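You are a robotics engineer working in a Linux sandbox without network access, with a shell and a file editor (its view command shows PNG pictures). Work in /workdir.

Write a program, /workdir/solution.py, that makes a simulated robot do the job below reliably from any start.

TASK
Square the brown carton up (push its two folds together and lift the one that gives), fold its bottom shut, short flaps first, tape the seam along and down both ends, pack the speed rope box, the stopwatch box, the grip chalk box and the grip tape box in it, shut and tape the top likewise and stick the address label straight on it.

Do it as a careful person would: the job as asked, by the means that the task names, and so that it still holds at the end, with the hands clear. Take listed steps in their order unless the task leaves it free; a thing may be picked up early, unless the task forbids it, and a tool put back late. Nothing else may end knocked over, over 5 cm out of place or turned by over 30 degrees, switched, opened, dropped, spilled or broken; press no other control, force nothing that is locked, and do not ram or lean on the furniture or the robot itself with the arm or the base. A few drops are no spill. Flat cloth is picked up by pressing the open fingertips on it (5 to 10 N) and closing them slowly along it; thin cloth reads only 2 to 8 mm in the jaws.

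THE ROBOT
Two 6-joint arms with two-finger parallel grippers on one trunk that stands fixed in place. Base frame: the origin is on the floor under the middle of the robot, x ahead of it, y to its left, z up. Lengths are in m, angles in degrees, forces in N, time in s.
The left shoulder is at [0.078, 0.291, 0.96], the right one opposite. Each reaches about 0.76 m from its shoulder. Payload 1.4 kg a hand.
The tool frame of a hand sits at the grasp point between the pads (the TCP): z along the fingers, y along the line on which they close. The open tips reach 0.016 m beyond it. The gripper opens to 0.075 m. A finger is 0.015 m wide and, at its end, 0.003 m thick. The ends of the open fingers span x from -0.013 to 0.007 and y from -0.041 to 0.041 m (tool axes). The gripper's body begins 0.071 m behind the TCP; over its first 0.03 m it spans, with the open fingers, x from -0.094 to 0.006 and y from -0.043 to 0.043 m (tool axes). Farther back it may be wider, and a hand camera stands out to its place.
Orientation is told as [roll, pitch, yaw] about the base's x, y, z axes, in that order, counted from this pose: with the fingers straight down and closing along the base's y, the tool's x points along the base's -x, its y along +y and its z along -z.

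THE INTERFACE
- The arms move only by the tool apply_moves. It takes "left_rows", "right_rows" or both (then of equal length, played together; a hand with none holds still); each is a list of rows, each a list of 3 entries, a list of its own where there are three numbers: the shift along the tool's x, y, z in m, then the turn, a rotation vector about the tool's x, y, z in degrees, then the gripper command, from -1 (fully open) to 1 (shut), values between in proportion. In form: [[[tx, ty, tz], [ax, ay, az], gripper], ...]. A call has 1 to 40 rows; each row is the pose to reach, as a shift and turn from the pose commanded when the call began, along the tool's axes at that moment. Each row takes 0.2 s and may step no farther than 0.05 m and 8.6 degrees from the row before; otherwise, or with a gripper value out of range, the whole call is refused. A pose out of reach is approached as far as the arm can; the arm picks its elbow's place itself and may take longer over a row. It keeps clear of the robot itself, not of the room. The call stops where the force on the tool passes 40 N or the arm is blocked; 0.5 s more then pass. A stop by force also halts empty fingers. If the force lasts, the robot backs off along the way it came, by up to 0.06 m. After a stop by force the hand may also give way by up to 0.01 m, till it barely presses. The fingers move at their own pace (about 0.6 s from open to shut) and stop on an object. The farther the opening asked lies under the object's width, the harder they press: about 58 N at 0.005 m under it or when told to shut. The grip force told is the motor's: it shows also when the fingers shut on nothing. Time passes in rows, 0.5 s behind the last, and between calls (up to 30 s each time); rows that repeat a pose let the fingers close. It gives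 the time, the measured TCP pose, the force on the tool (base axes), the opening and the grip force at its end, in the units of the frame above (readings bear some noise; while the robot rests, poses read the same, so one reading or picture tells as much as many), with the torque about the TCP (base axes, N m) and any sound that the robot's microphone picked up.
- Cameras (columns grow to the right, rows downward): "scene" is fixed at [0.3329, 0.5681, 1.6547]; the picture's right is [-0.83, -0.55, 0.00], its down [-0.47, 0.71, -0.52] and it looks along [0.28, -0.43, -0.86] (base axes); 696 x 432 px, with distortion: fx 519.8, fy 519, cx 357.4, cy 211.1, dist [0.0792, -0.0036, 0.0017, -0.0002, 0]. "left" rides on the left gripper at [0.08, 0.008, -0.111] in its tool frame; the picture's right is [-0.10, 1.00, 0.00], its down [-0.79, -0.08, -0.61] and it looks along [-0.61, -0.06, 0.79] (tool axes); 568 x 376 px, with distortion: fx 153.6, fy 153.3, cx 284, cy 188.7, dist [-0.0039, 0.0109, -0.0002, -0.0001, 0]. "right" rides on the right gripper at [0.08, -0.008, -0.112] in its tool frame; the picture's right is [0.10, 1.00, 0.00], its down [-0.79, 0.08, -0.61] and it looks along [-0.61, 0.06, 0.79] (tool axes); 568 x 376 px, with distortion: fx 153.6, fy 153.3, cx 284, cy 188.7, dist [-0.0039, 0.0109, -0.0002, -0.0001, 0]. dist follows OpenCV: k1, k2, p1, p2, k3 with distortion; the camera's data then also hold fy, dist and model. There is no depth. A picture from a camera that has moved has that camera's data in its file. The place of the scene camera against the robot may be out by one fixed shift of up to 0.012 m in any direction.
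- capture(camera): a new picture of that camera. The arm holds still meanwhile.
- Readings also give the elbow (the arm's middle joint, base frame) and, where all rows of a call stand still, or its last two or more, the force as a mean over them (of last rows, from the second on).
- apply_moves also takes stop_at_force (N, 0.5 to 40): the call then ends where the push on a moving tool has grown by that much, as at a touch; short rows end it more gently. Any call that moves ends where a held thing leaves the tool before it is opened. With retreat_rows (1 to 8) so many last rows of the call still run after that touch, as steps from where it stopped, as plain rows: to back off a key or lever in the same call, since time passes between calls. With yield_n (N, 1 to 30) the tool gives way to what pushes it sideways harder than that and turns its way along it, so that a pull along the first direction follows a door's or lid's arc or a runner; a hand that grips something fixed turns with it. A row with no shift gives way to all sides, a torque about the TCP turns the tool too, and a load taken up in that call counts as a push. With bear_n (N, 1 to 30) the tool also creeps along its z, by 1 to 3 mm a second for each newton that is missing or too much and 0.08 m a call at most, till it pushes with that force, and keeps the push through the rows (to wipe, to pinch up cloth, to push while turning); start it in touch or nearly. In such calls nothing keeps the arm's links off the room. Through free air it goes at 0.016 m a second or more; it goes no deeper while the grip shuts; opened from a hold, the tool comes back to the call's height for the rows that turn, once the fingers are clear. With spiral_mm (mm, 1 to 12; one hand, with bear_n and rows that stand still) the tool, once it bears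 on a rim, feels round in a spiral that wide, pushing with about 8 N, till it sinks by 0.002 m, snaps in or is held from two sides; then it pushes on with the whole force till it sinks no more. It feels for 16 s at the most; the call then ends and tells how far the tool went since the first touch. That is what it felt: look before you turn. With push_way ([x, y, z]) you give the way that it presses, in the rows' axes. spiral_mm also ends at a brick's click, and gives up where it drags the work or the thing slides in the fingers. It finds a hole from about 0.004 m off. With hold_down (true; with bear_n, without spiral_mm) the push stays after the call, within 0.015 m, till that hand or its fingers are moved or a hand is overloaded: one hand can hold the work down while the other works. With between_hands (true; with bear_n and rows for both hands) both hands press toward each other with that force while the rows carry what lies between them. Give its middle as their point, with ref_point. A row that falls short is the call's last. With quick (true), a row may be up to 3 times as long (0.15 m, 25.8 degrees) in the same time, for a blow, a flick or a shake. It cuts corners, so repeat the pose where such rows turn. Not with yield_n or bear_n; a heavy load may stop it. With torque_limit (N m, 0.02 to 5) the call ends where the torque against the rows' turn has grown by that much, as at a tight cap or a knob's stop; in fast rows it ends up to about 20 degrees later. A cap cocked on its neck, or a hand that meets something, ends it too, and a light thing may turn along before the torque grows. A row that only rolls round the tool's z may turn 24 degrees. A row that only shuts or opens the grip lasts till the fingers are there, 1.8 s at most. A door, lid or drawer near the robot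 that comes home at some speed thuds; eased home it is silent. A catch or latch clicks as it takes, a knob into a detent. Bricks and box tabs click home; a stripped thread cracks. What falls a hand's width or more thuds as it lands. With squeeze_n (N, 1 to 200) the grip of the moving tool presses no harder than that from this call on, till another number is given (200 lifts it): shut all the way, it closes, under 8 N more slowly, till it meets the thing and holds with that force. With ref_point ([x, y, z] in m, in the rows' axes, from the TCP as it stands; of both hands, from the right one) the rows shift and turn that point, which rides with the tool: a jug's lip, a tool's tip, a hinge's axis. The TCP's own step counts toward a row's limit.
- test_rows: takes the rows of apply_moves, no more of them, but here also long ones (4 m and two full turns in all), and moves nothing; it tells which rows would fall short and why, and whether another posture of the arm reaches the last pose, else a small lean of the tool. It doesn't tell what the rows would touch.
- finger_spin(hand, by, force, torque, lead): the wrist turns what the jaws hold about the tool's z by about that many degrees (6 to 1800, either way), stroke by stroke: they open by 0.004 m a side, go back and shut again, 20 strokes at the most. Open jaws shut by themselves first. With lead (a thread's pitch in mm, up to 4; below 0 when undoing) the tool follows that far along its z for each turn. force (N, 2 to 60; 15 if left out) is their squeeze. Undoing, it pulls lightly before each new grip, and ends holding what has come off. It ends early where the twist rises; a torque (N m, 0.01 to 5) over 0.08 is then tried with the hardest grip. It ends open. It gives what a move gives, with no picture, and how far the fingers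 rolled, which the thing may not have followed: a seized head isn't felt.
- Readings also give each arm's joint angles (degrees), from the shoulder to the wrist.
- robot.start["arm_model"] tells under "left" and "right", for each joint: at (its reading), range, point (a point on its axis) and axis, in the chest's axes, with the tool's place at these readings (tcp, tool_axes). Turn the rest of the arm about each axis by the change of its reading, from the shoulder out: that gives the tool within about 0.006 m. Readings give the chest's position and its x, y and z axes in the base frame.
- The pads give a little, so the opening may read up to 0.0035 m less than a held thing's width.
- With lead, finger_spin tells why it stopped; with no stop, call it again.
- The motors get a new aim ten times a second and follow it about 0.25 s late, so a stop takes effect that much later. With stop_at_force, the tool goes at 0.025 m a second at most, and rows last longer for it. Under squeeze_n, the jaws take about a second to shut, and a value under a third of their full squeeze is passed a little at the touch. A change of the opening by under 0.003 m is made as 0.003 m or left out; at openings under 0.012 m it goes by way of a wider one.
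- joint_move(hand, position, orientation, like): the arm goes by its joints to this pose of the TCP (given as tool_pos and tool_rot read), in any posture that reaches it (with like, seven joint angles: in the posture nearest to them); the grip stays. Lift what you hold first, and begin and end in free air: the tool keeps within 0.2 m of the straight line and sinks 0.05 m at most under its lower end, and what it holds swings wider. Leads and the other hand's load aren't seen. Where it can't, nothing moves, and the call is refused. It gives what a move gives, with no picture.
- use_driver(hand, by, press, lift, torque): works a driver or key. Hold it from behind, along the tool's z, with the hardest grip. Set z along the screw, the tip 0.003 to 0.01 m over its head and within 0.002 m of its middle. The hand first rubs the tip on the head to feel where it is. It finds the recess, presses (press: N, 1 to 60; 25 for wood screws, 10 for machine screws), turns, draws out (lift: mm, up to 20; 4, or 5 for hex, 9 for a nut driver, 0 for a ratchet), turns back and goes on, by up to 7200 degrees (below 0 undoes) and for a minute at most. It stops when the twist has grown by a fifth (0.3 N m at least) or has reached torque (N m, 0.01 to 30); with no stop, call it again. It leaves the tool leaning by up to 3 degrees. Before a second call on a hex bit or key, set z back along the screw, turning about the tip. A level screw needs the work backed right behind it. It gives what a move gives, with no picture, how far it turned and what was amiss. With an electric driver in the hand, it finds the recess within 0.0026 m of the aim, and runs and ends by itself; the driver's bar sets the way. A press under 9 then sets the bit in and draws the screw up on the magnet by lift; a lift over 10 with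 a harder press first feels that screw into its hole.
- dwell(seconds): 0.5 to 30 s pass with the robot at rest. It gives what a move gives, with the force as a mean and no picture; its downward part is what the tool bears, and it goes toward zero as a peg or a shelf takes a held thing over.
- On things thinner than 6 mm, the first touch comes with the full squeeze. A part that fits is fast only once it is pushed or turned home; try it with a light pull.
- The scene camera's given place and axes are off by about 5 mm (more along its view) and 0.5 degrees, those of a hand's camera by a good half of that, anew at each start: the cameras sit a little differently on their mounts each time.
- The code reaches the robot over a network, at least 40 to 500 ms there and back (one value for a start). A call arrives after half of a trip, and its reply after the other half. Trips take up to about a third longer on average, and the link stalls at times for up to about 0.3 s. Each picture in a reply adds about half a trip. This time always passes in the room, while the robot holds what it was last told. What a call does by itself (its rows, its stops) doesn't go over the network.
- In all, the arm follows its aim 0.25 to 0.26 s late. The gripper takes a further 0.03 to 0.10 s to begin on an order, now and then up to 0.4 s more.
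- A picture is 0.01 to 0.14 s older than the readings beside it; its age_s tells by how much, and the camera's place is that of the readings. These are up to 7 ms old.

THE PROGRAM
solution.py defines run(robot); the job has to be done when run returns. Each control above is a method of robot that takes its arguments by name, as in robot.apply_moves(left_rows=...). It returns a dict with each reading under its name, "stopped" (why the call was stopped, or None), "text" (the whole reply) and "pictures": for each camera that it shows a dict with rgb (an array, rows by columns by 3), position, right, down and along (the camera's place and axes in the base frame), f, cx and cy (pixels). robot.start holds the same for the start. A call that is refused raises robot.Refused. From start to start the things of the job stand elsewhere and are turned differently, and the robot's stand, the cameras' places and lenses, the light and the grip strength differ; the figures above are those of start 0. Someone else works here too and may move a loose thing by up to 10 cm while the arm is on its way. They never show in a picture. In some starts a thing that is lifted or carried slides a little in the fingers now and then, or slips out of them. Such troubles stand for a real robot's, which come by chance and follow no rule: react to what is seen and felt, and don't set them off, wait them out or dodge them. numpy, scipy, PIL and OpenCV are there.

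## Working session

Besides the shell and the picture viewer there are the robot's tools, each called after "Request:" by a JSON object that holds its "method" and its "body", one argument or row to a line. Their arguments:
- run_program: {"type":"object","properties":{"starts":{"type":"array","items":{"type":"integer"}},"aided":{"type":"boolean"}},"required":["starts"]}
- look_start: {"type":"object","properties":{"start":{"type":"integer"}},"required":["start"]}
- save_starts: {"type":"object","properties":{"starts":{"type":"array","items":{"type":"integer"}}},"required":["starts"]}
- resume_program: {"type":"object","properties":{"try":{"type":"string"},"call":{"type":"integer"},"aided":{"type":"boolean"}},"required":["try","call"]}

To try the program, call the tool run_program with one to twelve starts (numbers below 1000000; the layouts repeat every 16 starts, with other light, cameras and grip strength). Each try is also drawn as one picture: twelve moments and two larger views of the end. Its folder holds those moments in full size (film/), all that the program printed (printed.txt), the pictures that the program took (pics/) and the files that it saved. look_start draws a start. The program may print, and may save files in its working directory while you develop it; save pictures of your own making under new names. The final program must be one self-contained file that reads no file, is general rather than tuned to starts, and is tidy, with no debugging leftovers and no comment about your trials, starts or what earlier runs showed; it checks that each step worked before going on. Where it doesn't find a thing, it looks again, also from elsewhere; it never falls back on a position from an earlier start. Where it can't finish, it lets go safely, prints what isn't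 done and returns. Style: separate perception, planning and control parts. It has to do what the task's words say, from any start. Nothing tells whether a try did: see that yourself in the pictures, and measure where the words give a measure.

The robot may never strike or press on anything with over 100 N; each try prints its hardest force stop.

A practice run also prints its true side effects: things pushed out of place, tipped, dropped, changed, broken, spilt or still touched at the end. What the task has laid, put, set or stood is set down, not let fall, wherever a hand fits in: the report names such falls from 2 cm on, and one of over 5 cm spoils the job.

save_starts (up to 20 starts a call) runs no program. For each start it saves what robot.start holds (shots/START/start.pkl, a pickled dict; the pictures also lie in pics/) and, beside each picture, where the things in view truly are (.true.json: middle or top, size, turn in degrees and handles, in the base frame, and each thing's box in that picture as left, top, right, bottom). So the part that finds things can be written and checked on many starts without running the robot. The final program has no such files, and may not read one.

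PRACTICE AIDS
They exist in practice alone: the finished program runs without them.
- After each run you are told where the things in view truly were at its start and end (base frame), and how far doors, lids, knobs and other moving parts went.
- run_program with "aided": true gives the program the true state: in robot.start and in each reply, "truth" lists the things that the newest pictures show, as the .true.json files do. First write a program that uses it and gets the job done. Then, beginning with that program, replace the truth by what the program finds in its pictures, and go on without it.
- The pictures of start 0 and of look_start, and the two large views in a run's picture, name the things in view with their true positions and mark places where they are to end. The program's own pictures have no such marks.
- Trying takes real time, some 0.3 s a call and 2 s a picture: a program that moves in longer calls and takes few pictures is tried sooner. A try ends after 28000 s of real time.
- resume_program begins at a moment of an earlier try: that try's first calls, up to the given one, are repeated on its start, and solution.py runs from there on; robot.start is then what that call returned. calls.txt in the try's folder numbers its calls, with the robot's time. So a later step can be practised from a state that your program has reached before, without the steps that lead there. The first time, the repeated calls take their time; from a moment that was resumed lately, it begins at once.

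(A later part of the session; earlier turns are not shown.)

```bash
cd /workdir; cat dev/src/35_worker.py
```

```text
# =====================================================================================
# Control: going about, looking, taking and setting down
# =====================================================================================

# Joint angles for the survey, the same for both arms, and what is added to them from round to round.
SURVEY = [(5, 10, 85, 80, 90, 0), (-20, 35, 75, 60, 55, 10), (-15, 15, 115, 25, 110, -35), (0, -10, 130, 55, 65, -45),
          (15, 45, 55, 80, 80, -85), (28, 20, 100, 75, 100, -10), (20, 35, 90, 35, 85, 45), (5, 45, 65, 75, 120, 80),
          (-25, 10, 115, 65, 125, -10), (-5, 55, 40, 85, 85, -15), (15, -15, 120, 75, 90, 10), (-15, 10, 85, 65, 90, 0)]
SURVEY_CHANGES = [(0, 0, 0, 0, 0, 0), (-3, -3, -3, -2, -8, 12), (-2, -5, 0, -6, 8, -12)]


class Cargo:
    """A thing in the jaws, in the tool's frame, with the opening that it gave and the place that it was taken from."""

    def __init__(self, name, origin, grasp, width):
        self.name, self.origin, self.width = name, origin, width
        self.thing = origin.but(pose=grasp.inverse())

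    @property
    def grasp(self):
        return self.thing.pose.inverse()


class Worker:
    """Joins eyes, plans and hands, and keeps what is known of the things."""

    def __init__(self, robot):
        self.hands, self.things = Hands(robot), {}
        self.planner = Planner(self.hands.arms, self.things)
        self.cargo, self.pinching, self.homes, self.packed = {}, set(), {}, {}
        self.lens, self.neutral = {}, {}

    @property
    def carton(self):
        return self.things["carton"]

    def idle(self, hand):
        return hand not in self.cargo and hand not in self.pinching and not self.hands.push[hand].any()

    def until(self, done, act, what, tries=3):
        """Acts until it is seen to be done; picks itself up after mishaps."""
        for _ in range(tries):
            if done():
                return
            try:
                act()
            except Failed as mishap:
                print(f"While trying to {what}: {mishap}")
                self.recover()
        if not done():
            raise Failed(f"could not {what}")

    def recover(self):
        """Takes the hands off all but what they still carry, and looks at the carton and at all that they may have moved."""
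        dropped, places = [], [self.hands.pose(hand).p for hand in HANDS if self.hands.pose(hand).p[2] < 0.88]
        beside = [name for name in ("tape gun", *Box.KINDS)
                  if self.things.get(name) and any(np.linalg.norm(self.things[name].pose.p - place) < 0.18 for place in places)]
        for hand in sorted(("right", "left"), key=self.pinching.__contains__):
            if hand in self.cargo and not self.holds(hand):
                cargo, tool = self.cargo[hand], self.hands.pose(hand)
                dropped.append(cargo.name)
                self.release(hand, cargo.origin.put(*tool.at(cargo.thing.pose.p)[:2], (tool @ cargo.thing.pose).yaw))
            with contextlib.suppress(Failed):
                self.back_off(hand)
        with contextlib.suppress(Failed):
            self.look("carton", *self.carton.likely_upsets(), flaps=self.carton.loose_flaps())
        for name in dropped:
            thing = self.things[name]
            if isinstance(thing, Box) and self.carton.surrounds(thing.pose.p):
                self.stow(thing.but(pose=thing.pose + 0.008 * Z))
                with contextlib.suppress(Failed):
                    self.look_inside()
            else:
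                self.find_dropped(name, thing)
        for name in beside:
            self.find_dropped(name, self.things[name])

    def back_off(self, hand):
        hands = self.hands
        hands.move(hand, Way(push=FREE))
        hands.relieve(hand)
        if hand not in self.cargo:
            hands.load[hand] = None
            self.pinching.discard(hand)
            if hands.opening(hand) > 0.001:
                hands.set_jaws(hand, min(WIDE, hands.opening(hand) + 0.012))
        tool = hands.target(hand)
        if tool.p[2] < 0.98:
            hands.move(hand, Way(tool) + (0.05 * Z - 0.03 * tool.R[:, 2]), speed=0.06)

    # ---- free motion

    def limbs(self):
        hands = self.hands
        return {hand: Limb(hands.arms[hand], hands.aim[hand],
                           hands.jaws[hand] if hand not in self.cargo else self.cargo[hand].width,
                           thing_balls(self.cargo[hand].thing) if hand in self.cargo else NOTHING) for hand in HANDS}

    def go(self, **ways):
        """Takes the hands through free air to these waypoints; an idle hand makes room."""
        hands = self.hands
        goals = {hand: hands.reach(hand, way.pose_for(hands.arms[hand])) for hand, way in ways.items()}
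        limbs = self.limbs()
        plan, slack = self.planner.routes(limbs, goals)
        for hand in set(HANDS) - set(ways):
            crowded = apart(limbs[hand].balls(), limbs[OTHER[hand]].at(goals[OTHER[hand]]).balls()) < 0.12
            if (slack < 0 or crowded) and self.idle(hand) and abs(limbs[hand].angles - PARK).max() > 1:
                roomy = self.planner.routes(limbs, {hand: PARK, **goals})
                plan, slack = roomy if roomy[1] > min(slack, 0) - 0.005 else (plan, slack)
        if slack < -0.035:
            raise Failed("there is no free way for the hands")
        for hand, postures in plan:
            path = [Way(hands.arms[hand].tool(posture), push=FREE) for posture in postures]
            jaws = ways[hand].jaws if hand in ways and hand not in self.cargo else None
            hands.move(hand, *path, Way(jaws=jaws), curved=True, speed=0.12 if hand in self.cargo else 0.2, spin=40, rest=2)

    def take_posture(self, **postures):
        self.go(**{hand: Way(self.hands.arms[hand].tool(posture)) for hand, posture in postures.items()})

    def park(self, *hands):
        self.take_posture(**dict.fromkeys(hands, PARK))

    # ---- looking

    def survey(self):
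        """Looks at the table from many postures, calibrates the arms and finds all things; looks again while one is missing."""
        hands, views = self.hands, []
        for change in SURVEY_CHANGES:
            for posture in np.add(SURVEY, change):
                hands.follow(speed=0.2, spin=40, rest=4, curved=True,
                             **{hand: [hands.arms[hand].tool(posture)] for hand in HANDS})
                views += [hands.picture(hand) for hand in HANDS]
            self.stock(views)
            missing = [name for name in ("carton", "mat", "tape gun", "label feeder", *Box.KINDS) if not self.things.get(name)]
            if not missing:
                return
        raise Failed(f"the {missing[0]} is nowhere to be seen")

    def stock(self, views):
        for view in views:
            self.lens[view.name] = copy.copy(view)
            self.lens[view.name].clear_to = np.where(view.hidden, 0, 9).astype(np.float32)
        for hand in HANDS:
            self.neutral[hand] = np.median(np.vstack([view.table_tints() for view in views if view.name == hand]), 0)
        for view in views:
            view.balance(self.neutral[view.name])
        self.things.update(take_stock(self.hands.arms, views))
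        for hand in HANDS:
            self.hands.aim_at_rest(hand)

    def picture(self, hand):
        view = self.hands.picture(hand)
        view.balance(self.neutral[hand], hulls(self.in_sight(None)))
        return view

    def view(self, hand, points, hiding, earlier=(), facing=None):
        """A picture of these points; an idle hand first goes where it sees them well, and otherwise than the earlier views."""
        if self.idle(hand):
            limbs = self.limbs()
            posture = self.planner.lookout(limbs[hand], limbs[OTHER[hand]], self.lens[hand], points, hiding,
                                           [view.pose.p for view in earlier], facing)
            if posture is not limbs[hand].angles:
                self.take_posture(**{hand: posture})
        return self.picture(hand)

    def in_sight(self, name):
        """All other things that may hide the named one."""
        held = [cargo.thing.but(pose=self.hands.pose(hand) @ cargo.thing.pose)
                for hand, cargo in self.cargo.items() if cargo.name != name]
        return self.planner.others(name) + held + [box.but(pose=self.carton.pose @ box.pose) for box in self.packed.values()]

    def look(self, name, *guesses, hands=HANDS, views=(), flaps=None):
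        """Finds a thing anew, at one of the guesses or around the first, and looks again from elsewhere until it has."""
        guesses, views, earlier = guesses or (self.things[name],), list(views), []
        self.things[name] = guesses[0]
        for extent, turns in ((0.12, 30), (0.12, 30), (0.2, 90), (0.35, 180)):
            known = self.in_sight(name)
            if not views or extent > 0.12:
                idle = [hand for hand in hands if self.idle(hand)]
                for hand in [*hands, *idle * (len(idle) < len(hands))]:
                    views.append(self.view(hand, guesses[0].corners(), hulls(known), earlier + views))
            found = recognise(guesses, views, known, extent, turns, flaps or {})
            if found:
                self.things[name] = found
                return found
            if extent > 0.12:
                hands = HANDS
            else:
                earlier, views = earlier + views, []
        raise Failed(f"the {name} is nowhere to be seen")

    def confirm(self, name, *hands):
        """Makes sure, from where the hands are about to take hold, that the thing has not been moved."""
        before, poses = self.things[name], [self.hands.target(hand) for hand in hands]
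        found = self.look(name, hands=hands, views=[self.picture(hand) for hand in hands])
        distance, angle = found.pose.gap(before.pose)
        if distance > 0.015 or angle > 10:
            raise Failed(f"the {name} has been moved")
        if any(pose.gap(self.hands.target(hand))[0] > 0.001 for hand, pose in zip(hands, poses)):
            self.go(**{hand: Way(pose) for hand, pose in zip(hands, poses)})
        return found

    def check_cargo(self, hand, views):
        """Takes over how the thing lies in the jaws, and returns the grasp."""
        cargo = self.cargo[hand]
        found = fit_in_hand(cargo.thing, self.hands.pose(hand), views, hulls(self.in_sight(cargo.name)))
        if not self.holds(hand):
            raise Failed(f"the {cargo.name} has slipped out of the fingers")
        cargo.thing = found or cargo.thing
        return cargo.grasp

    def sees_tape(self):
        """Whether the tape is seen to run along the seam and well down both end walls."""
        carton, hiding = self.carton, hulls(self.in_sight("carton"))
        views = [self.view(hand, tape_track(carton, stretch)[0].reshape(-1, 3), hiding, facing=carton.pose.R @ facing)
                 for hand, stretch, facing in (("right", (0.105, 0.15), X), ("left", (-0.15, 0.1), unit(Z - X)))]
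        return bare_length(self.look("carton", views=views), views, hiding) < 0.012

    def look_inside(self):
        """Finds out, from above, how the packed boxes lie; looks elsewhere for the last one if it is not among them."""
        self.go(right=Packing(self.carton).way_out()[-1])
        views = [self.picture("right"), self.view("left", self.carton.corners(), [])]
        carton = self.look("carton", hands=["left"], views=views)
        self.packed = fit_contents(carton, views[0], self.packed)
        name, box = [*self.packed.items()][-1]
        if box.filled < 0.15:
            del self.packed[name]
            self.find_dropped(name, self.homes[name].put(*carton.pose.at(box.pose.p)[:2], box.pose.yaw))

    def find_dropped(self, name, guess):
        """Looks for a thing that has got loose; a box that lies in the carton counts as packed."""
        with contextlib.suppress(Failed):
            self.look(name, guess)
        if isinstance(guess, Box) and self.carton.surrounds(self.things[name].pose.p):
            self.stow(self.things[name])

    def finish(self):
        """Sets down whatever is still held, and takes the hands clear."""
        for hand in HANDS:
            with contextlib.suppress(Failed):
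                if not self.idle(hand):
                    self.back_off(hand)
                if hand in self.cargo:
                    self.put_back(hand)
        with contextlib.suppress(Failed):
            self.park(*HANDS)

    # ---- taking and setting down

    def holds(self, hand):
        """A label is too thin to be felt."""
        return self.hands.opening(hand) > 0.5 * self.cargo[hand].width - 0.002

    def descend(self, hand, pose, back, within=0.002):
        """Brings the hand exactly to a pose, from this far back."""
        hands = self.hands
        hands.move(hand, Way(pose) + back, rest=2)
        hands.settle(hand, within=within)
        hands.move(hand, pose, speed=0.05, rest=2)
        if -hands.lag(hand) @ unit(back) > 0.008 or np.linalg.norm(hands.lag(hand)) > 0.016:
            raise Failed("the fingers met something")

    def pick(self, hand, name, grasp, width, squeeze, back=Z):
        """Takes hold of a thing; the grasp is a waypoint in its frame."""
        self.go(**{hand: Way(self.things[name].pose @ grasp.pose, grasp.jaws) + 0.09 * back})
        thing = self.confirm(name, hand)
        self.descend(hand, thing.pose @ grasp.pose, 0.04 * back, 0.006 if isinstance(thing, Box) else 0.002)
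        opening = self.hands.grip(hand, squeeze)
        if not width - 0.008 < opening < width + 0.012:
            raise Failed(f"the fingers did not get hold of the {name}")
        self.homes.setdefault(name, thing)
        self.cargo[hand], self.things[name] = Cargo(name, thing, grasp.pose, opening), None
        self.hands.load[hand] = thing.WEIGHT, grasp.pose.local(thing.CENTRE_OF_MASS)

    def release(self, hand, thing):
        self.things[self.cargo.pop(hand).name], self.hands.load[hand] = thing, None

    def stow(self, box):
        """From now on the box belongs to the carton's contents."""
        self.packed[box.name], self.things[box.name] = box.but(pose=self.carton.pose.inverse() @ box.pose), None

    def set_down(self, hand, thing, jaws):
        """Lowers what the hand holds from just above this place, lets go of it and rises."""
        hands, pose = self.hands, thing.pose @ self.cargo[hand].grasp
        hands.lower(hand, Way(pose + 0.002 * Z))
        self.release(hand, thing)
        hands.move(hand, hands.target(hand) - 0.002 * Z, Way(jaws=jaws), rest=4)
        hands.move(hand, Way(hands.target(hand)) + 0.07 * Z)

    def carry(self, hand, thing, jaws):
        """Carries what the hand holds to this place, low over the table, and sets it down."""
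        self.hands.shift(hand, 0.03 * Z)
        self.go(**{hand: Way(thing.pose @ self.cargo[hand].grasp) + 0.03 * Z})
        self.set_down(hand, thing, jaws)

    def put_back(self, hand):
        self.carry(hand, self.cargo[hand].origin, min(WIDE, self.cargo[hand].width + 0.03))

    def pinch(self, hand, pose, back, jaws=0.05, squeeze=30):
        """Takes hold of a flap at this pose, coming from so far back."""
        way = Way(pose, jaws)
        self.go(**{hand: way + (back + max(0, 0.05 - back[2]) * Z)})
        self.hands.move(hand, way + back, way, speed=0.06, rest=2)
        self.close_on_flap(hand, squeeze)

    def close_on_flap(self, hand, squeeze, widest=0.01):
        self.pinching.add(hand)
        if not 0.001 < self.hands.grip(hand, squeeze) < widest:
            raise Failed("the fingers did not get hold of the flap")

    def unpinch(self, hand, away, openings=(0.015, 0.03)):
        self.hands.move(hand, *[Way(jaws=opening, push=FREE) for opening in openings], rest=2)
        self.pinching.discard(hand)
        self.hands.shift(hand, away, speed=0.08)
```

```bash
cd /workdir; cat dev/src/20_gestures.py
```

```text
# =====================================================================================
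# Planning: how the hands stand to the things
# =====================================================================================

class Way:
    """A waypoint: the tool's pose, the jaws' opening, and the force to exert at a point given in the tool's frame.

    What is left out stays as it was. A loose pose may lean as far as it takes to be within reach."""

    def __init__(self, pose=None, jaws=None, push=None, at=TIP, loose=False):
        self.pose, self.jaws, self.push, self.at, self.loose = pose, jaws, push, at, loose

    def __add__(self, shift):
        """The same waypoint somewhere else, in free air."""
        return Way(self.pose + shift, self.jaws, FREE, loose=True)

    def pushing(self, force):
        return Way(self.pose, self.jaws, force, self.at, self.loose)

    def pose_for(self, arm):
        return arm.eased(self.pose) if self.loose else self.pose


def shifted(moment, shift):
    """A moment gives the waypoints of one hand or both by name."""
    return {hand: way + shift for hand, way in moment.items()}


def at_tip(point, R):
    return Pose(point - R @ TIP, R)


def pinch(carton, wall, toward, angle=0.0, offset=0.04, lean=45.0):
    """The jaws across a flap, with the hand leaning along its edge to the side that `toward` points to."""
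    flap = carton.hinge(wall) @ Pose(FREE, rx(-angle))
    s = np.sign(flap.R[:, 0] @ toward)
    return flap @ Pose((s * offset, 0, 0.055), axes((-s * sind(lean), 0, -cosd(lean)), s * X))


def side_pinch(carton, hand, wall, angle=0.0):
    """A long flap held by the hand from its own side."""
    return pinch(carton, wall, SIDE[hand] * carton.pose.R[:, 0], angle)


def end_pinch(carton, wall, angle):
    """A long flap held at its near end, so that the hand can turn it shut."""
    return pinch(carton, wall, -carton.pose.R[:, 0], angle, 0.083, 68)


def off_the_end(carton, pose):
    """The shift that takes the fingertips at this pose out beyond the near end of the long flaps."""
    return -(carton.pose.local(pose.at(TIP))[0] + 0.11) * carton.pose.R[:, 0]


def towing_pinch(carton, side=-1):
    return pinch(carton, 2, side * carton.pose.R[:, 1], 0, 0, 20)


def packing_pinch(carton):
    """The left hand holds the near short flap, against the shove."""
    return pinch(carton, 2, carton.pose.R[:, 1], 0, 0.055, 55)


# A hold gives the hands' waypoints on a carton.
TOWING_HOLDS = [lambda carton: {"right": Way(towing_pinch(carton), SHUT)},
                lambda carton: {"right": Way(towing_pinch(carton, 1), SHUT)},
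                lambda carton: {"left": Way(packing_pinch(carton), SHUT)}]


class FlapPush:
    """A closed fingertip that shuts a flap (sign 1) or spreads it (-1).

    attitude(angle) is its rotation in the carton's frame, spot(angle) its place along the hinge and out from it."""

    def __init__(self, carton, wall, sign, attitude, spot=lambda angle: (0, 0.053)):
        self.carton, self.hinge, self.sign, self.attitude, self.spot = carton, carton.hinge(wall), sign, attitude, spot

    def normal(self, angle):
        return self.sign * self.hinge.R @ vec(0, cosd(angle), -sind(angle))

    def stand_off(self, angle, R):
        normal = self.normal(angle)
        return (0.001 + abs(normal @ R) @ (0.0075, 0.003, 0)) * normal

    def way(self, angle, moment=0.0, gap=0.0, beyond=0.0):
        R, normal, (along, radius) = self.carton.pose.R @ self.attitude(angle), self.normal(angle), self.spot(angle)
        point = self.hinge.at(along, (radius + beyond) * sind(angle), (radius + beyond) * cosd(angle))
        return Way(at_tip(point - self.stand_off(angle, R) - gap * normal, R), SHUT, moment / radius * normal, loose=True)

    def angle(self, pose, about):
        """The flap's angle that follows from the hand's pose."""
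        _, inward, up = self.hinge.local(pose.at(TIP) + self.stand_off(about, pose.R))
        return atand(inward, up)


def short_flap_spot(angle, aside=0.0):
    return -aside, np.interp(angle, (20, 110), (0.062, 0.05))


def short_flap_push(carton, hand, aside=0.0):
    inward = -SIDE[hand] * X

    def attitude(angle):
        lean = np.interp(angle, (0, 90, 130, 150), (52, 45, 33, 20))
        return axes(sind(lean) * inward - cosd(lean) * Z, -Z - inward)

    return FlapPush(carton, 1 - SIDE[hand], 1, attitude, functools.partial(short_flap_spot, aside=aside))


def top_short_flap_pushes(carton):
    def from_the_side(angle):
        return ry(10) @ from_rpy(0, np.interp(angle, (0, 90, 128), (-36, -22, -15)), 90)

    return {"left": short_flap_push(carton, "left"), "right": FlapPush(carton, 0, 1, from_the_side, short_flap_spot)}


def long_flap_pushes(carton):
    def scooping(angle):
        dip = np.interp(angle, (-70, 0), (38, 50))
        return axes((-0.2, cosd(dip), -sind(dip)), -Z)

    return {"left": FlapPush(carton, 1, 1, lambda angle: axes((0.707, -0.55, -0.707), -Z), lambda angle: (0.022, 0.054)),
            "right": FlapPush(carton, 3, 1, scooping, lambda angle: (0.022, 0.054))}


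def covering_push(carton):
    """The right fingertip on the long flap that the left hand has turned."""
    return FlapPush(carton, 1, 1, lambda angle: rz(90) @ from_rpy(0, -25, 0), lambda angle: (-0.015, 0.056))


def spreading_pushes(carton):
    return {hand: FlapPush(carton, 2 + SIDE[hand], -1,
                           lambda angle, s=SIDE[hand]: from_rpy(s * np.interp(-angle, (0, 60, 90, 125), (6, 0, 0, 15)), -15, 0))
            for hand in HANDS}


def flaps_pushed(pushes, *arguments, **settings):
    return {hand: push.way(*arguments, **settings) for hand, push in pushes.items()}


def presser(carton):
    """The open fingertips on both short flaps."""
    return Way(carton.pose @ at_tip(vec(0, -0.018, 0.046), rz(90) @ from_rpy(0, -25, 0)), WIDE)


def astride(carton, angle, aside=False, force=0.0):
    """The open fingertips on both long flaps, near the end at which the tape is cut; set aside, they push the left flap."""
    span = 2 * (0.076 - 0.052 * sind(angle) + 0.002 * cosd(angle))
    point = vec(-0.06, aside * max(0, span - WIDE) / 2, 0.053 + 0.052 * cosd(angle))
    pose = at_tip(point, axes((sind(40), 0, -cosd(40)), -Z))
    return Way(carton.pose @ pose, min(span, WIDE), -force * carton.pose.R @ vec(0, cosd(angle), sind(angle)),
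               pose.local(point + aside * min(span, WIDE) / 2 * Y))


def holding_down(carton):
    """The force of the hand astride the seam, a little along its fingers to spare the wrist."""
    return carton.pose.R @ vec(2.7, 0, -16)


def steadying(carton):
    """A closed fingertip beside the tape, clear of the gun's way."""
    return Way(carton.pose @ at_tip(vec(-0.04, 0.052, 0.05), axes((0.433, -0.75, -0.5), -Z) @ rz(270)), SHUT, -12 * Z)


def by_the_sides(carton, point, pitch, roll, force, gap, turn=0):
    """Both closed fingertips on the long walls, level with this point; turned by 90, on the end walls."""
    R, reach = rz(carton.heading + turn), (carton.LENGTH if turn else carton.WIDTH) / 2 + 0.004 + gap
    return {hand: Way(at_tip(point - s * reach * R[:, 1], R @ from_rpy(roll * s, pitch, 0)), SHUT, s * force * R[:, 1])
            for hand, s in SIDE.items()}


def side_hold(carton, share=0.0, gap=0.015, turn=0, pitch=-45):
    """The hold by which the shut carton is slid, with a share of its force."""
    return by_the_sides(carton, carton.pose.p, pitch, 34, 7.5 * share, gap + 0.002, turn)


SLIDING_HOLDS = [functools.partial(side_hold, turn=turn, pitch=pitch) for pitch in (-45, -57) for turn in (0, 90, -90)]


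def fingertip_on(hand, point, push=FREE):
    return Way(at_tip(point, from_rpy(30 * SIDE[hand], -15, 0)), SHUT, push, loose=True)


class Squaring:
    """The left fingertip stops the left fold on the mat; the right hand pushes the other fold toward it and up.

    The flat carton gives only to a push at the height of its hinge, which is where the edge of one finger stands while the other
    rests on the mat. Once it is a little open, the fold is taken between the open fingertips."""

    FLAT = 2.0

    def __init__(self, carton):
        self.floor = Pose((*carton.hinge(3).at(0, 0, -carton.HINGE[3])[:2], MAT), rz(carton.pose.yaw))
        self.facing, self.along = self.floor.R @ rz(90), self.floor.R[:, 0]
        self.flat = carton.shear < 15
        self.start = self.FLAT if self.flat else carton.shear

    def stop(self, gap=0.0, push=FREE):
        return Way(at_tip(self.floor.at(-0.104 - gap, 0, 0), self.facing @ from_rpy(-43, 0, 0)), SHUT, push, loose=True)

    def diagonal(self, shear):
        return self.floor.R @ unit(vec(0.2 + 0.15 * cosd(shear), 0, 0.15 * sind(shear)))

    def fold(self, shear, push=FREE, gap=0.0):
        if self.flat:
            jaws, roll, on_wall, at = 0.008, 40, vec(0.15 + gap, 0, 0), TIP + 0.007 * Y
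        else:
            jaws, roll, at = 0.03, np.interp(shear, (90, 135), (36, 24)), TIP - 0.015 * Y
            on_wall = vec(0.137 + gap, 0, -np.interp(shear, (20, 50), (0.009, 0.004)) - gap * sind(shear))
        R = self.facing @ from_rpy(roll, -10 * (not self.flat), 0)
        return Way(Pose(self.floor.at(vec(0.1, 0, 0.0037) + ry(-shear) @ on_wall) - R @ at, R), jaws, push, at, loose=True)

    def raising(self, shear, force=4.0):
        """It takes a great force to break the flat carton open, and little afterward."""
        breaking = np.interp(shear, (17, 26, 40, 80), (force, min(force, 12), 8, 4))
        force = breaking if self.flat else min(4, 1.5 + (shear - self.start) / 12)
        return {"left": self.stop(0, 0.85 * force * (self.diagonal(shear) @ self.along) * self.along - 8 * Z),
                "right": self.fold(shear, -force * self.diagonal(shear) - np.interp(shear, (self.FLAT, 6), (4, 0)) * Z)}

    def overbending(self, shear):
        """Pressed from above, the tube stays in place by itself."""
        return self.fold(shear, -1.2 * self.along - 5 * Z)

    def around(self, pressed=False):
        """Both hands a little way off the folds."""
        return {"left": self.stop(0.007, -8 * Z * pressed),
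                "right": self.fold(self.start, -3 * Z * (pressed and self.flat), 0.012)}


class Erecting:
    """The right hand wedges the lying tube's upper flap in its jaws, carries it tilted and stands it up over its far edge."""

    EDGE, DEPTH, SLOPE = vec(0, -0.077, -0.123), 0.031, 45
    STAGES = ((12, 0.1, 0), (22, 0.3, 0), (33, 0.7, 0.005), (33, 1, 0.005),
              (38, 1, 0), (50, 1, 0), (65, 1, 0), (80, 1, 0), (89, 1, 0))

    def __init__(self, lying, standing):
        self.lying = lying
        self.feet = [Pose((*pose.at(self.EDGE)[:2], MAT), rz(pose.yaw)) for pose in (lying.pose, standing.pose)]

    def tilted(self, tilt, share, lift):
        foot = self.feet[0].blend(self.feet[1], share)
        R = foot.R @ rx(90 - tilt)
        return self.lying.but(pose=Pose(foot.p + lift * Z - R @ self.EDGE, R))

    def wedging(self, carton, tilt, opening=None):
        """The hand, no flatter than it can be, with the flap's edge on its lower finger."""
        angle = max(0, self.SLOPE - tilt)
        opening = opening or self.DEPTH * sind(angle) / cosd(angle)
        edge = carton.hinge(1) @ Pose(carton.FLAP * Z)
        return edge @ Pose(FREE, rx(angle)) @ (edge.inverse() @ side_pinch(carton, "right", 1) - opening / 2 * Y)

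    def approach(self):
        out = self.lying.pose.R[:, 2]
        return [Way(self.wedging(self.lying, 0, opening) + far * out, opening)
                for opening, far in ((0.06, 0.04), (0.06, -0.002), (0.038, -0.004))]

    def ways(self):
        return [Way(self.wedging(self.tilted(*stage), stage[0]), SHUT, -np.interp(stage[0], (33, 50), (0, 2)) * Z)
                for stage in self.STAGES]


class Tumble:
    """A quarter turn of the carton away from the robot, held between the fingertips at its centre of mass."""

    CENTRE = vec(0, 0, -0.012)

    def __init__(self, carton, place):
        self.carton = carton
        self.start, self.place = [Pose(there.pose.at(self.CENTRE), rz(there.heading)) for there in (carton, place)]

    def turned(self, angle, lift=0.0):
        base = self.start.blend(self.place, min(1, angle / 40))
        R = base.R @ ry(angle) @ self.start.R.T @ self.carton.pose.R
        height = -((self.carton.pose.local(self.carton.corners()) - self.CENTRE) @ R[2]).min()
        return self.carton.but(pose=Pose(vec(*base.p[:2], MAT + height + lift) - R @ self.CENTRE, R))

    def hold(self, angle, lift=0.0, share=1.0, gap=0.0):
        carton = self.turned(angle, lift)
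        return by_the_sides(carton, carton.pose.at(self.CENTRE), min(angle, 85) - 70, 40, 9 * share, gap)


class Taping:
    """The gun's way down the far end wall, along the seam and down the near one: rows of the roller's place along the
    seam and above the top, the gun's tilt, and the force along the seam and upward."""

    APPROACH = [(-0.14, 0.03, 70, 0, 0), (-0.135, -0.032, 85, 0, 0)]
    FIRST_WALL = [(-0.115, -0.032, 85, 5, 0), (-0.115, -0.005, 85, 5, 0), (-0.115, 0, 85, 1, 0), (-0.112, 0.024, 82, 0, 0)]
    FIRST_HALF = [(-0.09, 0.022, 80, 0, 0), (-0.09, 0.012, 80, 0, -5), (-0.04, 0.012, 80, 1, -5), (0, 0.012, 80, 1, -5)]
    SECOND_HALF = [(0.05, 0.012, 60, 1, -5), (0.09, 0.012, 45, 1, -5), (0.097, 0.012, 42, 0, -1), (0.125, 0.02, 38, 0, 0)]
    LAST_WALL = [(0.125, -0.008, 36, 0, 0), (0.124, -0.022, 34, 0, 0), (0.115, -0.022, 34, -3.5, 0), (0.115, -0.043, 34, -3.5, 0)]
    CUT = [(0.115, -0.043, 42, -3, 0), (0.115, -0.043, 48, -3, 0), (0.117, -0.043, 55, -3, 0), (0.12, -0.043, 62, -3, 0)]

    def __init__(self, carton, grasp):
        self.top, self.grasp = carton.pose @ Pose(0.05 * Z, rz(180)), grasp

    def way(self, x, z, tilt, along, up):
        R = self.top.R @ np.column_stack([(-cosd(tilt), 0, -sind(tilt)), (-sind(tilt), 0, cosd(tilt)), Y])
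        gun = Pose(self.top.at(x, 0, z) - R @ Gun.ROLLER, R)
        return Way(gun @ self.grasp, SHUT, self.top.R @ vec(along, 0, up), self.grasp.local(Gun.ROLLER))

    @staticmethod
    def leaving(tilt):
        return [(0.14, -0.043, tilt, 0, 0), (0.15, 0.03, 62, 0, 0)]

    def moments(self, rows, holder):
        """The gun's waypoints while the left hand holds the carton down against its pull."""
        return [{"right": self.way(*row), "left": holder.pushing(holder.push - 0.5 * row[3] * self.top.R[:, 0])} for row in rows]


# Where the tool stands in the frame of what it holds.
GUN_CARRYING_GRASP = Pose((-0.058, -0.0177, -0.005), from_rpy(0, -30, 0))
GUN_TAPING_GRASP = Pose((-0.062, -0.0177, -0.005), from_rpy(0, 20, 180))


def box_grasp(box, offset, depth, lean):
    return at_tip(vec(offset, 0, box.size[2] / 2 - depth), from_rpy(0, lean, 0))


def box_holds(box):
    """Grasps with what they cost and the opening that they need, cheapest first. Skewed ones reach farther."""
    holds, skews = [], (0, -10, 10, -20, 20)
    for lean, roll, twist, flip in itertools.product((0, -15, 15, 25, 35, 45, 50), skews, skews, (0, 180)):
        width = box.size[1] / cosd(twist) / cosd(roll)
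        opening = width + (0.015 + 0.02 * sind(abs(lean))) * abs(sind(twist)) + 0.012
        height = max(box.size[2] - 0.02, 0.003 + opening / 2 * abs(sind(roll)) + 0.0075 * sind(abs(lean)))
        if opening <= WIDE and height + width / 2 * abs(sind(roll)) <= box.size[2] - 0.006:
            grasp = at_tip(vec(0, 0, height - box.size[2] / 2), rz(twist + flip) @ rx(roll) @ from_rpy(0, -lean, 0))
            holds.append((abs(lean) / 120 + (abs(roll) + abs(twist)) / 50, grasp, min(WIDE, opening + 0.01)))
    return sorted(holds, key=lambda hold: hold[0])


def box_drags(arm, box):
    """The side of a closed fingertip on a box's top, from all sides and with what each way costs.

    Leaning by over 45 degrees, the finger tends to slide; far from the middle, it tips the box."""
    outward = atand(*(box.pose.p - arm.base.p)[1::-1])
    for lean, turn, spin, share in itertools.product((30, 36, 40, 44, 49), range(-120, 121, 20), (90, -90), (0, 1)):
        out = rz(outward + turn) @ X
        to_edge = min(box.size[:2] / 2 / (abs(out @ box.pose.R)[:2] + 1e-6))
        point = box.pose.at(0, 0, box.size[2] / 2 + 0.002) - share * np.clip(to_edge - 0.019, 0, 0.015) * out
        R = rotation(lean * np.cross(out, Z)) @ from_rpy(0, 0, outward + turn + spin)
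        yield lean / 60 + max(0, lean - 41) / 8 + 0.2 * share, box.pose.inverse() @ at_tip(point, R)


def label_grasp(incline):
    return at_tip(vec(-0.03, 0, 0), axes((cosd(incline), 0, -sind(incline)), -Y))


class Packing:
    """The rope lies along the carton's left wall, the other boxes crosswise beside it, the lowest one last and in the middle.

    What is packed is given by name, in the carton's frame."""

    ORDER = ROPE, CHALK, TAPE, WATCH = "speed rope box", "grip chalk box", "grip tape box", "stopwatch box"
    PLACES = dict(zip(ORDER, ((-0.012, 0.008, 0), (0.037, -0.023, -90), (-0.037, -0.031, -90), (0, -0.033, -90))))
    FLOOR, TIPS = Carton.FLOOR, -0.011

    def __init__(self, carton, packed=None):
        self.frame, self.packed = carton.pose, packed or {}
        self.level = max([0.036] + [box.corners()[:, 2].max() - self.FLOOR for box in self.packed.values()])

    @classmethod
    def grasp(cls, box):
        """Off the box's middle, so that the hand passes between the spread flaps."""
        if box.name == cls.ROPE:
            return box_grasp(box, -0.045, 0.014, 8)
        return box_grasp(box, cls.PLACES[box.name][1] - cls.TIPS, 0.012, -9)

    def room_beside_rope(self):
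        if self.ROPE not in self.packed:
            return Carton.WIDTH
        return self.packed[self.ROPE].corners()[:, 1].min() + (Carton.WIDTH - Carton.BOARD) / 2

    def gap(self):
        """The middle and the width of the room between the two outer boxes."""
        if self.TAPE not in self.packed or self.CHALK not in self.packed:
            return 0.0, 0.0
        near, far = self.packed[self.TAPE].corners()[:, 0].max(), self.packed[self.CHALK].corners()[:, 0].min()
        return np.clip((near + far) / 2, -0.02, 0.02), far - near

    def place(self, box, height=0.0, share=1.0, aside=0.0):
        x, y, yaw = self.PLACES[box.name]
        x += self.gap()[0] * (box.name == self.WATCH)
        return self.frame @ Pose((share * x, y + aside, self.FLOOR + box.size[2] / 2 + height), rz(yaw))

    def descent(self, box, grasp):
        """Waypoints from above the flaps to the floor; the last but one is just above the other boxes."""
        aside = 0.017 * (box.name != self.ROPE)
        stages = ((0.18, 0.5, aside), (0.1, 0.7, aside), (self.level + 0.014, 1, aside), (self.level + 0.01, 1, 0), (0.005, 1, 0))
        return [Way(self.place(box, *stage) @ grasp, SHUT, loose=True) for stage in stages]

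    def crosswise(self, y, z, lean=-9.0, jaws=None, x=0.0):
        return Way(self.frame @ at_tip(vec(x, y, self.FLOOR + z), from_rpy(0, lean, -90)), jaws, loose=True)

    def way_out(self, x=0.0):
        """The last waypoint gives the camera a view of all that is inside."""
        return [self.crosswise(self.TIPS, height, x=x) for height in (self.level + 0.03, 0.19)]

    def shove(self):
        """The open fingers' backs push the rope to the wall."""
        rows = ((-0.015, 0.19, -9), (-0.02, 0.08, -9), (-0.03, 0.029, -13), (0, 0.028, -6), (0.036, 0.027, 2), (0, 0.03, -4))
        return [self.crosswise(*row, WIDE, 0.012) for row in rows]

    def parting(self):
        """The shut fingertips above the gap between the outer boxes, and in it."""
        return [self.crosswise(-0.022, height, -12, SHUT, self.gap()[0]) for height in (self.level + 0.014, 0.023)]


def label_place(carton):
    """On the near long flap, with its long side along the seam."""
    return carton.pose @ Pose((0, -0.038, 0.05))


def label_shown(carton):
    """Over its place, with its face toward the left hand."""
    return label_place(carton) @ Pose(0.09 * Z, ry(30) @ rx(-45))


def label_press(place, x=0.025, y=0.0):
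    return Way(at_tip(place.at(x, y, 0), axes((0, -sind(50), -cosd(50)), -Z)), SHUT, FREE, loose=True)
```

```bash
cd /workdir; cat /tmp/b77.py; ls runs | tail -22; ls runs/113_start77 runs/113_start77/film; cat runs/113_start77/printed.txt; tail -60 runs/113_start77/calls.txt | cut -c1-260
```

```text
import sys; sys.path.insert(0,'/workdir/dev')
from hooks import *
import os; os.chdir('/tmp')
def show(w,tag):
    wish = w.carton.put(*w.carton.pose.p[:2], 0); needs=functools.partial(sol.labelling_needs,w)
    goal=w.planner.station('carton',wish,needs,(0,-10,10,-20,20))
    hold,poses=sol.farthest_hold(w,goal,sol.SLIDING_HOLDS); H=w.hands
    print(tag,tell(w.carton)[:28],'->',tell(goal)[:28],hold.keywords,len(poses),'merit',round(w.planner.merit('carton',w.carton,needs),2),round(w.planner.merit('carton',goal,needs),2))
    for h,way in hold(w.carton,1,0).items():
        q=H.reach(h,way.pose); wr=np.r_[way.push,np.cross(way.pose.R@way.at,way.push)]; H.load[h]=None
        b=H.bearable(h,q,wr); o,fr=H.order(h,q,b); i=H.order(h,q,np.zeros(6))[0]
        print('   ',h,np.round(q),'give',np.round(o-i,1),'fric',np.round(fr,1),'F',round(np.linalg.norm(b[:3]),1))
for run in sorted(glob.glob('/workdir/runs/11[12]*/trace.txt'))+glob.glob('/workdir/runs/106_start29/trace.txt'):
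    m=re.search(r'(\d+) \d+s stick_label',open(run).read())
    if not m: continue
    r=run.split('/')[-2]; w=restore(r,int(m[1]),'stick_label')
    if r[-2:] in('45','29','40','53','58'): show(w,r)
    if r=='111_start45':
        w.things['carton']=w.carton.put(0.478,-0.025,-35); show(w,'77')
111_start42
111_start44
111_start45
111_start46
112_start48
112_start49
112_start50
112_start52
112_start53
112_start55
112_start58
112_start59
112_start63
113_start64
113_start65
113_start67
113_start69
113_start72
113_start73
113_start76
113_start77
113_start78
runs/113_start77:
calls.txt
film
film.png
pics
printed.txt
solution.py

runs/113_start77/film:
00_0s.png
01_55s.png
02_145s.png
03_209s.png
04_326s.png
05_502s.png
06_769s.png
07_1004s.png
08_1239s.png
09_1453s.png
10_1791s.png
11_2137s.png
While trying to square the carton up: stopped in row 9 (right hand): the force on the tool passed its limit at 40 N (the readings are from after the stop); the commanded pose is now the measured one
While trying to move the carton: stopped in row 11 (right hand): the arm was blocked (hand on something outside); the commanded pose is now the measured one
While trying to move the carton: stopped in row 11 (right hand): the arm was blocked (hand on something outside); the commanded pose is now the measured one
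While trying to move the carton: stopped in row 11 (right hand): the arm was blocked (hand on something outside); the commanded pose is now the measured one
While trying to move the carton: stopped in row 11 (right hand): the arm was blocked (hand on something outside); the commanded pose is now the measured one
While trying to move the carton: stopped in row 11 (right hand): the arm was blocked (hand on something outside); the commanded pose is now the measured one
Stopped: could not move the carton. Not done: sticking the label on.
771 2028.3 s apply_moves
772 2031.8 s apply_moves
773 2032.8 s joint_move
774 2033.7 s joint_move
775 2035.3 s apply_moves
776 2037.9 s apply_moves
777 2039.5 s apply_moves
778 2042.0 s apply_moves
779 2042.3 s capture
780 2042.8 s capture
781 2045.5 s apply_moves
782 2047.5 s apply_moves
783 2049.7 s apply_moves
784 2053.1 s apply_moves
785 2054.1 s joint_move
786 2055.1 s joint_move
787 2056.6 s apply_moves
788 2059.2 s apply_moves
789 2060.8 s apply_moves
790 2063.3 s apply_moves
791 2063.7 s capture
792 2064.2 s capture
793 2067.0 s apply_moves
794 2069.0 s apply_moves
795 2071.2 s apply_moves
796 2074.6 s apply_moves
797 2075.6 s joint_move
798 2076.6 s joint_move
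799 2078.1 s apply_moves
800 2080.7 s apply_moves
801 2082.2 s apply_moves
802 2084.8 s apply_moves
803 2085.1 s capture
804 2085.7 s capture
805 2088.3 s apply_moves
806 2090.3 s apply_moves
807 2092.4 s apply_moves
808 2095.9 s apply_moves
809 2096.9 s joint_move
810 2097.8 s joint_move
811 2099.5 s apply_moves
812 2102.1 s apply_moves
813 2103.7 s apply_moves
814 2106.2 s apply_moves
815 2106.6 s capture
816 2107.1 s capture
817 2110.0 s apply_moves
818 2112.0 s apply_moves
819 2114.2 s apply_moves
820 2117.6 s apply_moves
821 2118.6 s joint_move
822 2119.5 s joint_move
823 2121.1 s apply_moves
824 2123.7 s apply_moves
825 2125.2 s apply_moves
826 2127.8 s apply_moves
827 2128.2 s capture
828 2128.7 s capture
829 2133.4 s apply_moves
830 2136.9 s apply_moves
```

```bash
cd /workdir/dev; cat m.sh tr.sh r.sh; grep -n "blocked" ../runs/111_start45/moves.txt | head -3; ./m.sh 799 806 111_start45; cat hooks.py | head -150
```

```text
#!/bin/bash
# m.sh first last [run]: moves between these calls
d=$(ls -d /workdir/runs/${3:-}*/ | tail -1)
awk -v a=$1 -v b=$2 '$1>=a && $1<=b' $d/moves.txt | sed -E 's/ [0-9]+s ([a-z_]{1,7})[a-z_]*:/ \1:/; s/\[ +/[/g; s/ +/ /g; s/ w0\.0//g; s/ (bw|rw)=[-0-9]+//g; s/ [a-z]{3}=-?[01]\b//g; s/lag//g; s/, /,/g; s/([^0-9])0\.([0-9]{1,3})/\1.\2/g' | cut -c1-170
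#!/bin/bash
# tr.sh run [first last]: compact trace
d=$(ls -d /workdir/runs/${1}*/ | tail -1)
grep -v "PRINT While" $d/trace.txt | sed -E 's/ zz1.0//g; s/([^0-9])0\.([0-9]{3})/\1.\2/g; s/-0\b/0/g; s/ [0-9.]+s *$//; s/ t0//; s/(grip |speed | box)//g; s/\[.stopped.*//; s/; the commanded.*//; s/ +/ /g; s/apply_moves None //' | awk -v a=${2:-0} -v b=${3:-99999} '{s=$0; sub(/^[ ~!]*/,"",s); n=s+0; if(n>0)m=n} m>=a && m<=b' | cut -c1-150
#!/bin/bash
# r.sh run call first_step [last_step] [name] [before-code]
cat > /workdir/solution.py <<F
import sys; sys.path.insert(0,'/workdir/dev')
from hooks import *
def run(robot):
    w=resume(robot,'$1',$2,${5:-None}); S.aid=${AID:-False}
    def before():
        ${6:-pass}
    steps(w,$3,${4:-99},before)
F
800 take_by:101 l [-2 -4 6] F[0 -1 0] w.4 | [.452,-.081,.772] y151 t90 btf=90 ftf=90 ltf=90 rtf=90
801 take_by:101 r [-1 -1 -3] F[2 1 -3] | [.452,-.081,.772] y151 t90 btf=90 ftf=90 ltf=90 lw=89 rtf=90
802 take_by:102 l [0 3 0] F[-1 1 1] w.4 r [0 1 -2] F[3 1 -3] | [.452,-.081,.772] y151 t90 btf=90 ftf=90 ltf=90 rtf=90
803 take_by:103 l [0 -1 7] F[-5 -7 2] w.3 r [5 4 1] F[9 10 -5] | [.452,-.084,.772] y151 t90 btf=90 ftf=90 ltf=90 rtf=90
806 bring:33 r [0 0 0] F[0 0 0] | [.452,-.084,.772] y151 t90 btf=90 ftf=90 ltf=90 rtf=90
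"""tracing, checkpoints and truth for real runs. solution.py: from hooks import *; def run(robot): full(robot)"""
import sys,zlib,inspect,traceback; sys.path.insert(0,'/workdir/dev')
from dk import *
from sv import gauge
from scipy.optimize import least_squares
class S: n=0; TR={}; G=Pose(FREE); top=False; depth=0; w=None; aid=False; log=None; looks=0; verbose=False
def say(*a):
    if S.log is None: S.log=open('trace.txt','a')
    print(*a,file=S.log,flush=True)
def note(o):
    for t in o.get('truth',[]): S.TR[t['name'].replace('brown carton','C')]=dict(t,n=S.n)
def exerted(self, hand):
    """The force that the tool exerts, from how far the joints are held back."""
    arm, angles = self.arms[hand], self.angles(hand)
    told = Arm(hand).solve(self.sent[hand]) - self.lead[hand] - self.trim[hand]
    torque = self.STIFFNESS * (told - self.readings(hand)) - self.torques(hand, angles, np.zeros(6))
    J = arm.jacobian(angles)
    at_tip = J[:3] + np.cross(J[3:].T, arm.tool(angles).R @ TIP).T
    weight = 1 / (self.STIFFNESS * self.FRICTION + self.LOAD_FRICTION * abs(arm.weight(angles)))
    return np.linalg.lstsq(at_tip.T * weight[:, None], torque * weight, rcond=None)[0]
Hands.exerted=exerted
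_call=Hands.call
def call(s,control,**k):
    try: o=_call(s,control,**k)
    except s.robot.Refused as e: S.n+=1; say('   !! REFUSED',S.n,control,e); raise
    S.n+=1; note(o)
    extra=[l for l in o["text"].split("\n") if l and not l.startswith(('left_','right_','chest','clock','taken','stops so far')) and 'joints allow' not in l]
    if extra or o.get('stopped'): say('   !!',S.n,control,o.get('stopped'),str(extra)[:300])
    if control=='apply_moves':
        f=sys._getframe(1)
        while f and not f.f_code.co_filename.endswith('40_skills.py'): f=f.f_back
        who=f'{f.f_code.co_name}:{f.f_lineno}' if f else '?'
        with open('moves.txt','a') as g:
            print(S.n,f"{s.reading['clock']:.0f}s",who,*[f"{h[0]} lag{np.round(s.lag(h)*1e3).astype(int)} F{np.round(s.exerted(h)).astype(int)} w{s.opening(h)*1e3:.1f}" for h in HANDS if h+'_rows' in k],brief(),file=g)
    return o
Hands.call=call
def fresh(): return {k:t for k,t in S.TR.items() if t['n']==S.n}
def true_gun_in_hand(w):
    t=fresh().get('red tape gun'); c=w and w.cargo.get('right')
    if not t or not c or c.name!='tape gun': return None
    tool=w.hands.pose('right'); P=tool@c.thing.pose; a,b=P.local(S.G.at(t['centre'])),P.local(S.G.at(t['handles'][0])); d=a-b
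    return c.thing.but(pose=c.thing.pose@Pose((a[0]+0.002,0,a[2]-0.002),ry(-atand(d[2],d[0]))))
def gun_text():
    g=true_gun_in_hand(S.w)
    if not g: return ''
    d=GUN_TAPING_GRASP@g.pose if abs(g.pose.R[1,1]-GUN_TAPING_GRASP.R[1,1])<1 else GUN_CARRYING_GRASP@g.pose
    return f" gun{np.round((d.at(GUN_TAPING_GRASP.p)-GUN_TAPING_GRASP.p)*1e3).astype(int)} r{rotvec(d.R)[1]:.0f} t{fresh()['red tape gun']['tilt']} "
def brief():
    T=fresh(); c=T.get('C')
    l=T.get('address label'); l=f"label{l['centre']} y{l['yaw']} t{l['tilt']} " if l and S.top and S.w and ('address label' in S.w.things or 'label' in str(inspect.stack(0)[4:9])) else ''
    return '| '+l+gun_text()+(f"{c['centre']} y{c['yaw']:.0f} t{c['tilt']} " if c else '')+' '.join(f"{''.join(w[0] for w in k.split()[1:])}={t['now']:.0f}" for k,t in sorted(T.items()) if 'now' in t and (('top' in k)==S.top or k=='C left wall'))
WALL={'right':0,'back':1,'left':2,'front':3}
def true_carton(est,T,G,top):
    if top: est=Carton(est.pose@Pose(FREE,ry(180)),180-est.shear)
    fl=[(WALL[k.split()[1]],1 if 'bottom' in k else -1,t) for k,t in T.items() if k.startswith('C ') and k.endswith('flap')]
    if len(fl)<2: return None
    sh=[t['now'] if 'back' not in k else 180-t['now'] for k,t in T.items() if k.startswith('C ') and k.endswith('wall')]
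    shear=max(3.4,np.mean(sh)) if sh else est.shear
    def res(x,R0):
        c=Carton(Pose(est.pose.p+x[:3],rotation(x[3:]*500)@R0),shear); r=[]
        for w,e,t in fl:
            h=c.hinge(w); r+=[*(h.at(Z*c.HINGE[w]*(e-1))-G.at(t['pivot'])),*(0.05*(-e*h.R[:,0]-G.R@t['axis']))]
        return r
    best=min(((least_squares(res,np.zeros(6),args=(R0,)),R0) for R0 in (est.pose.R,rx(90)@est.pose.R,ry(90)@est.pose.R)),key=lambda a:a[0].cost); x,R0=best[0].x,best[1]
    up=[np.nan]*4; lo=[np.nan]*4
    for w,e,t in fl: (up if e>0 else lo)[w]=t['now']
    c=Carton(Pose(est.pose.p+x[:3],rotation(x[3:]*500)@R0),shear,up,lo)
    if top: m=lambda a:[a[2],a[1],a[0],a[3]]; c=Carton(c.pose@Pose(FREE,ry(180)),180-shear,m(lo),m(up))
    return c.but(res=np.sqrt(2*best[0].cost/len(fl)))
def true_thing(name,est,T,G,top):
    if name=='carton': return true_carton(est,T,G,top)
    t=T.get({'tape gun':'red tape gun','label feeder':'address label'}.get(name,name))
    if t is None: return None
    P=G@Pose(t['centre'],rz(t['yaw']))
    if name=='label feeder': P=P@Pose(FREE,rz(90))@Pose((0.044,0,-0.0385))
    if name=='address label': P=P@Pose(FREE,rz(90))
    if name in Box.KINDS or name=='address label':
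        if abs(wrap(P.yaw-est.pose.yaw))>90: P=P@Pose(FREE,rz(180))
    if name in Box.KINDS:
        size=Box.KINDS[name][1]; form=0 if not 60<t['tilt']<120 else 2 if abs(t['centre'][2]-0.721-size[0]/2)<0.004 else 1; est=est.but(size=size[Box.FORMS[form]],form=form)
    return est.but(pose=P,tilt=t['tilt'])
def tell(t):
    s=f"({t.pose.p[0]:.3f},{t.pose.p[1]:.3f},{t.pose.p[2]:.3f}) y{t.pose.yaw:.0f}"
    if isinstance(t,Carton): s+=f" zz{t.pose.R[2,2]:.1f} sh{t.shear:.0f} up["+' '.join(f'{a:.0f}' for a in t.upper)+']'
    return s
def compare(f,t):
    if t is None: return 'no truth'
    d=(f.pose.p-t.pose.p)*1e3; r=rotvec(f.pose.R@t.pose.R.T); s=f"ERR {d[0]:.0f},{d[1]:.0f},{d[2]:.0f} y{r[2]:.1f} t{np.hypot(*r[:2]):.0f}"
    if isinstance(f,Carton): s+=f" sh{f.shear-t.shear:.0f} up["+' '.join(f'{a-b:.0f}' for a,b in zip(f.upper,t.upper))+']'
    elif t.tilt: s+=f' TILT {t.tilt}'
    if isinstance(f,Box) and (f.size!=t.size).any(): s+=' WRONGFORM'
    return s
def dump(kind,*a):
    os.makedirs('looks',exist_ok=True)
    def strip(o):
        if isinstance(o,View): o=copy.copy(o); o.cache={}
        return [strip(x) for x in o] if type(o) is list else o
    open(f'looks/{S.n:04}_{kind}.pkl','wb').write(zlib.compress(pickle.dumps(([strip(x) for x in a],fresh_all(),S.G,S.top)),1))
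def fresh_all(): return {k:t for k,t in S.TR.items() if t['n']>=S.moved}
S.moved=0
_send=Hands.send
def send(s,*a):
    try: return _send(s,*a)
    finally:
        if any(s.push[h].any() for h in HANDS) or S.w and (S.w.cargo or S.w.pinching): S.moved=S.n
Hands.send=send
def load(f): return pickle.loads(zlib.decompress(open(f,'rb').read()))
_identify=sol.recognise
def identify(guesses,views,*a):
    F=sys._getframe(1)
    if F.f_code.co_name!='look': return _identify(guesses,views,*a)
    name=F.f_locals['name']; t0=time.process_time(); f=_identify(guesses,views,*a); dump('id',name,list(guesses),views,*a)
    T=fresh_all(); t=true_thing(name,f or guesses[0],T,S.G,S.top)
    say(' '*S.depth+f"  ~{S.n} {name} {len(views)}v",'NOT FOUND' if f is None else f"{tell(f)} sup{f.support:.2f} {compare(f,t)}",f'{time.process_time()-t0:.1f}s','' if f or not t else 'true '+tell(t))
    if S.aid and t is not None:
        g=f or guesses[0]
        if name=='carton': t=t.but(upper=tuple(b if np.isnan(a) else min(a,90) for a,b in zip(t.upper,g.upper)),lower=g.lower,pose=g.put(*t.pose.p[:2],g.pose.yaw-rotvec(g.pose.R@t.pose.R.T)[2]).pose)
        return t
    return f
sol.recognise=identify
_cargo=Worker.check_cargo
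def check_cargo(w,hand,views):
    c=w.cargo[hand]; tool=w.hands.pose(hand); before=c.thing; dump('cargo',c.name,c.thing,tool,views,w.in_sight(c.name))
    try:
        g=_cargo(w,hand,views); t=S.aid and true_gun_in_hand(w)
        if t: say('      true gun vs fit',np.round(c.thing.pose.local(t.pose.p)*1e3),np.round(rotvec(c.thing.pose.R.T@t.pose.R))); c.thing=t; g=c.grasp
        return g
    finally:
        t=fresh_all().get({'tape gun':'red tape gun'}.get(c.name,c.name)); d=c.thing.pose.p-before.pose.p
        say(' '*S.depth+f"  ~{S.n} cargo {c.name} moved {np.round(d*1e3)} {np.round(rotvec(c.thing.pose.R@before.pose.R.T))} sup{getattr(c.thing,'support',0):.2f}",
            '' if not t else f"ERR(tool) {np.round((c.thing.pose.p-tool.local(S.G.at(t['centre'])))*1e3)} tilt {t['tilt']} mine {math.degrees(math.acos(np.clip((tool@c.thing.pose).R[2,2],-1,1))):.0f}")
Worker.check_cargo=check_cargo
_bare,_inside=sol.bare_length,sol.fit_contents
def judge_tape(*a):
    dump('judge_tape',*a); r=_bare(*a); say(' '*S.depth+f'  ~{S.n} judge_tape',r<0.012,r); return r
sol.bare_length=judge_tape
def true_contents(carton,packed,T,G,top):
    c=true_carton(carton,T,G,top); c=carton if c is None else c; out={}
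    for n,b in packed.items():
        t=true_thing(n,b.but(pose=c.pose@b.pose),T,G,top); out[n]=t and t.but(pose=c.pose.inverse()@t.pose)
    return out
def judge_inside(carton,view,packed):
    dump('judge_inside',carton,view,packed); say(' '*S.depth+f'  ~{S.n} judge_inside'); r=_inside(carton,view,packed); t=true_contents(carton,packed,fresh_all(),S.G,S.top)
    for n in r: say(' '*S.depth+'     ',n,tell(r[n]),t[n] and compare(r[n],t[n]),t[n] and tell(t[n]))
    return {n:t[n].but(filled=1) if t[n] else r[n] for n in r} if S.aid else r
sol.fit_contents=judge_inside
_stock=Worker.stock
def stock(w,views):
    dump('stock',views,w.hands.arms); _stock(w,views)
    pickle.dump(w.lens,open('lens.pkl','wb')); W=w.things
```

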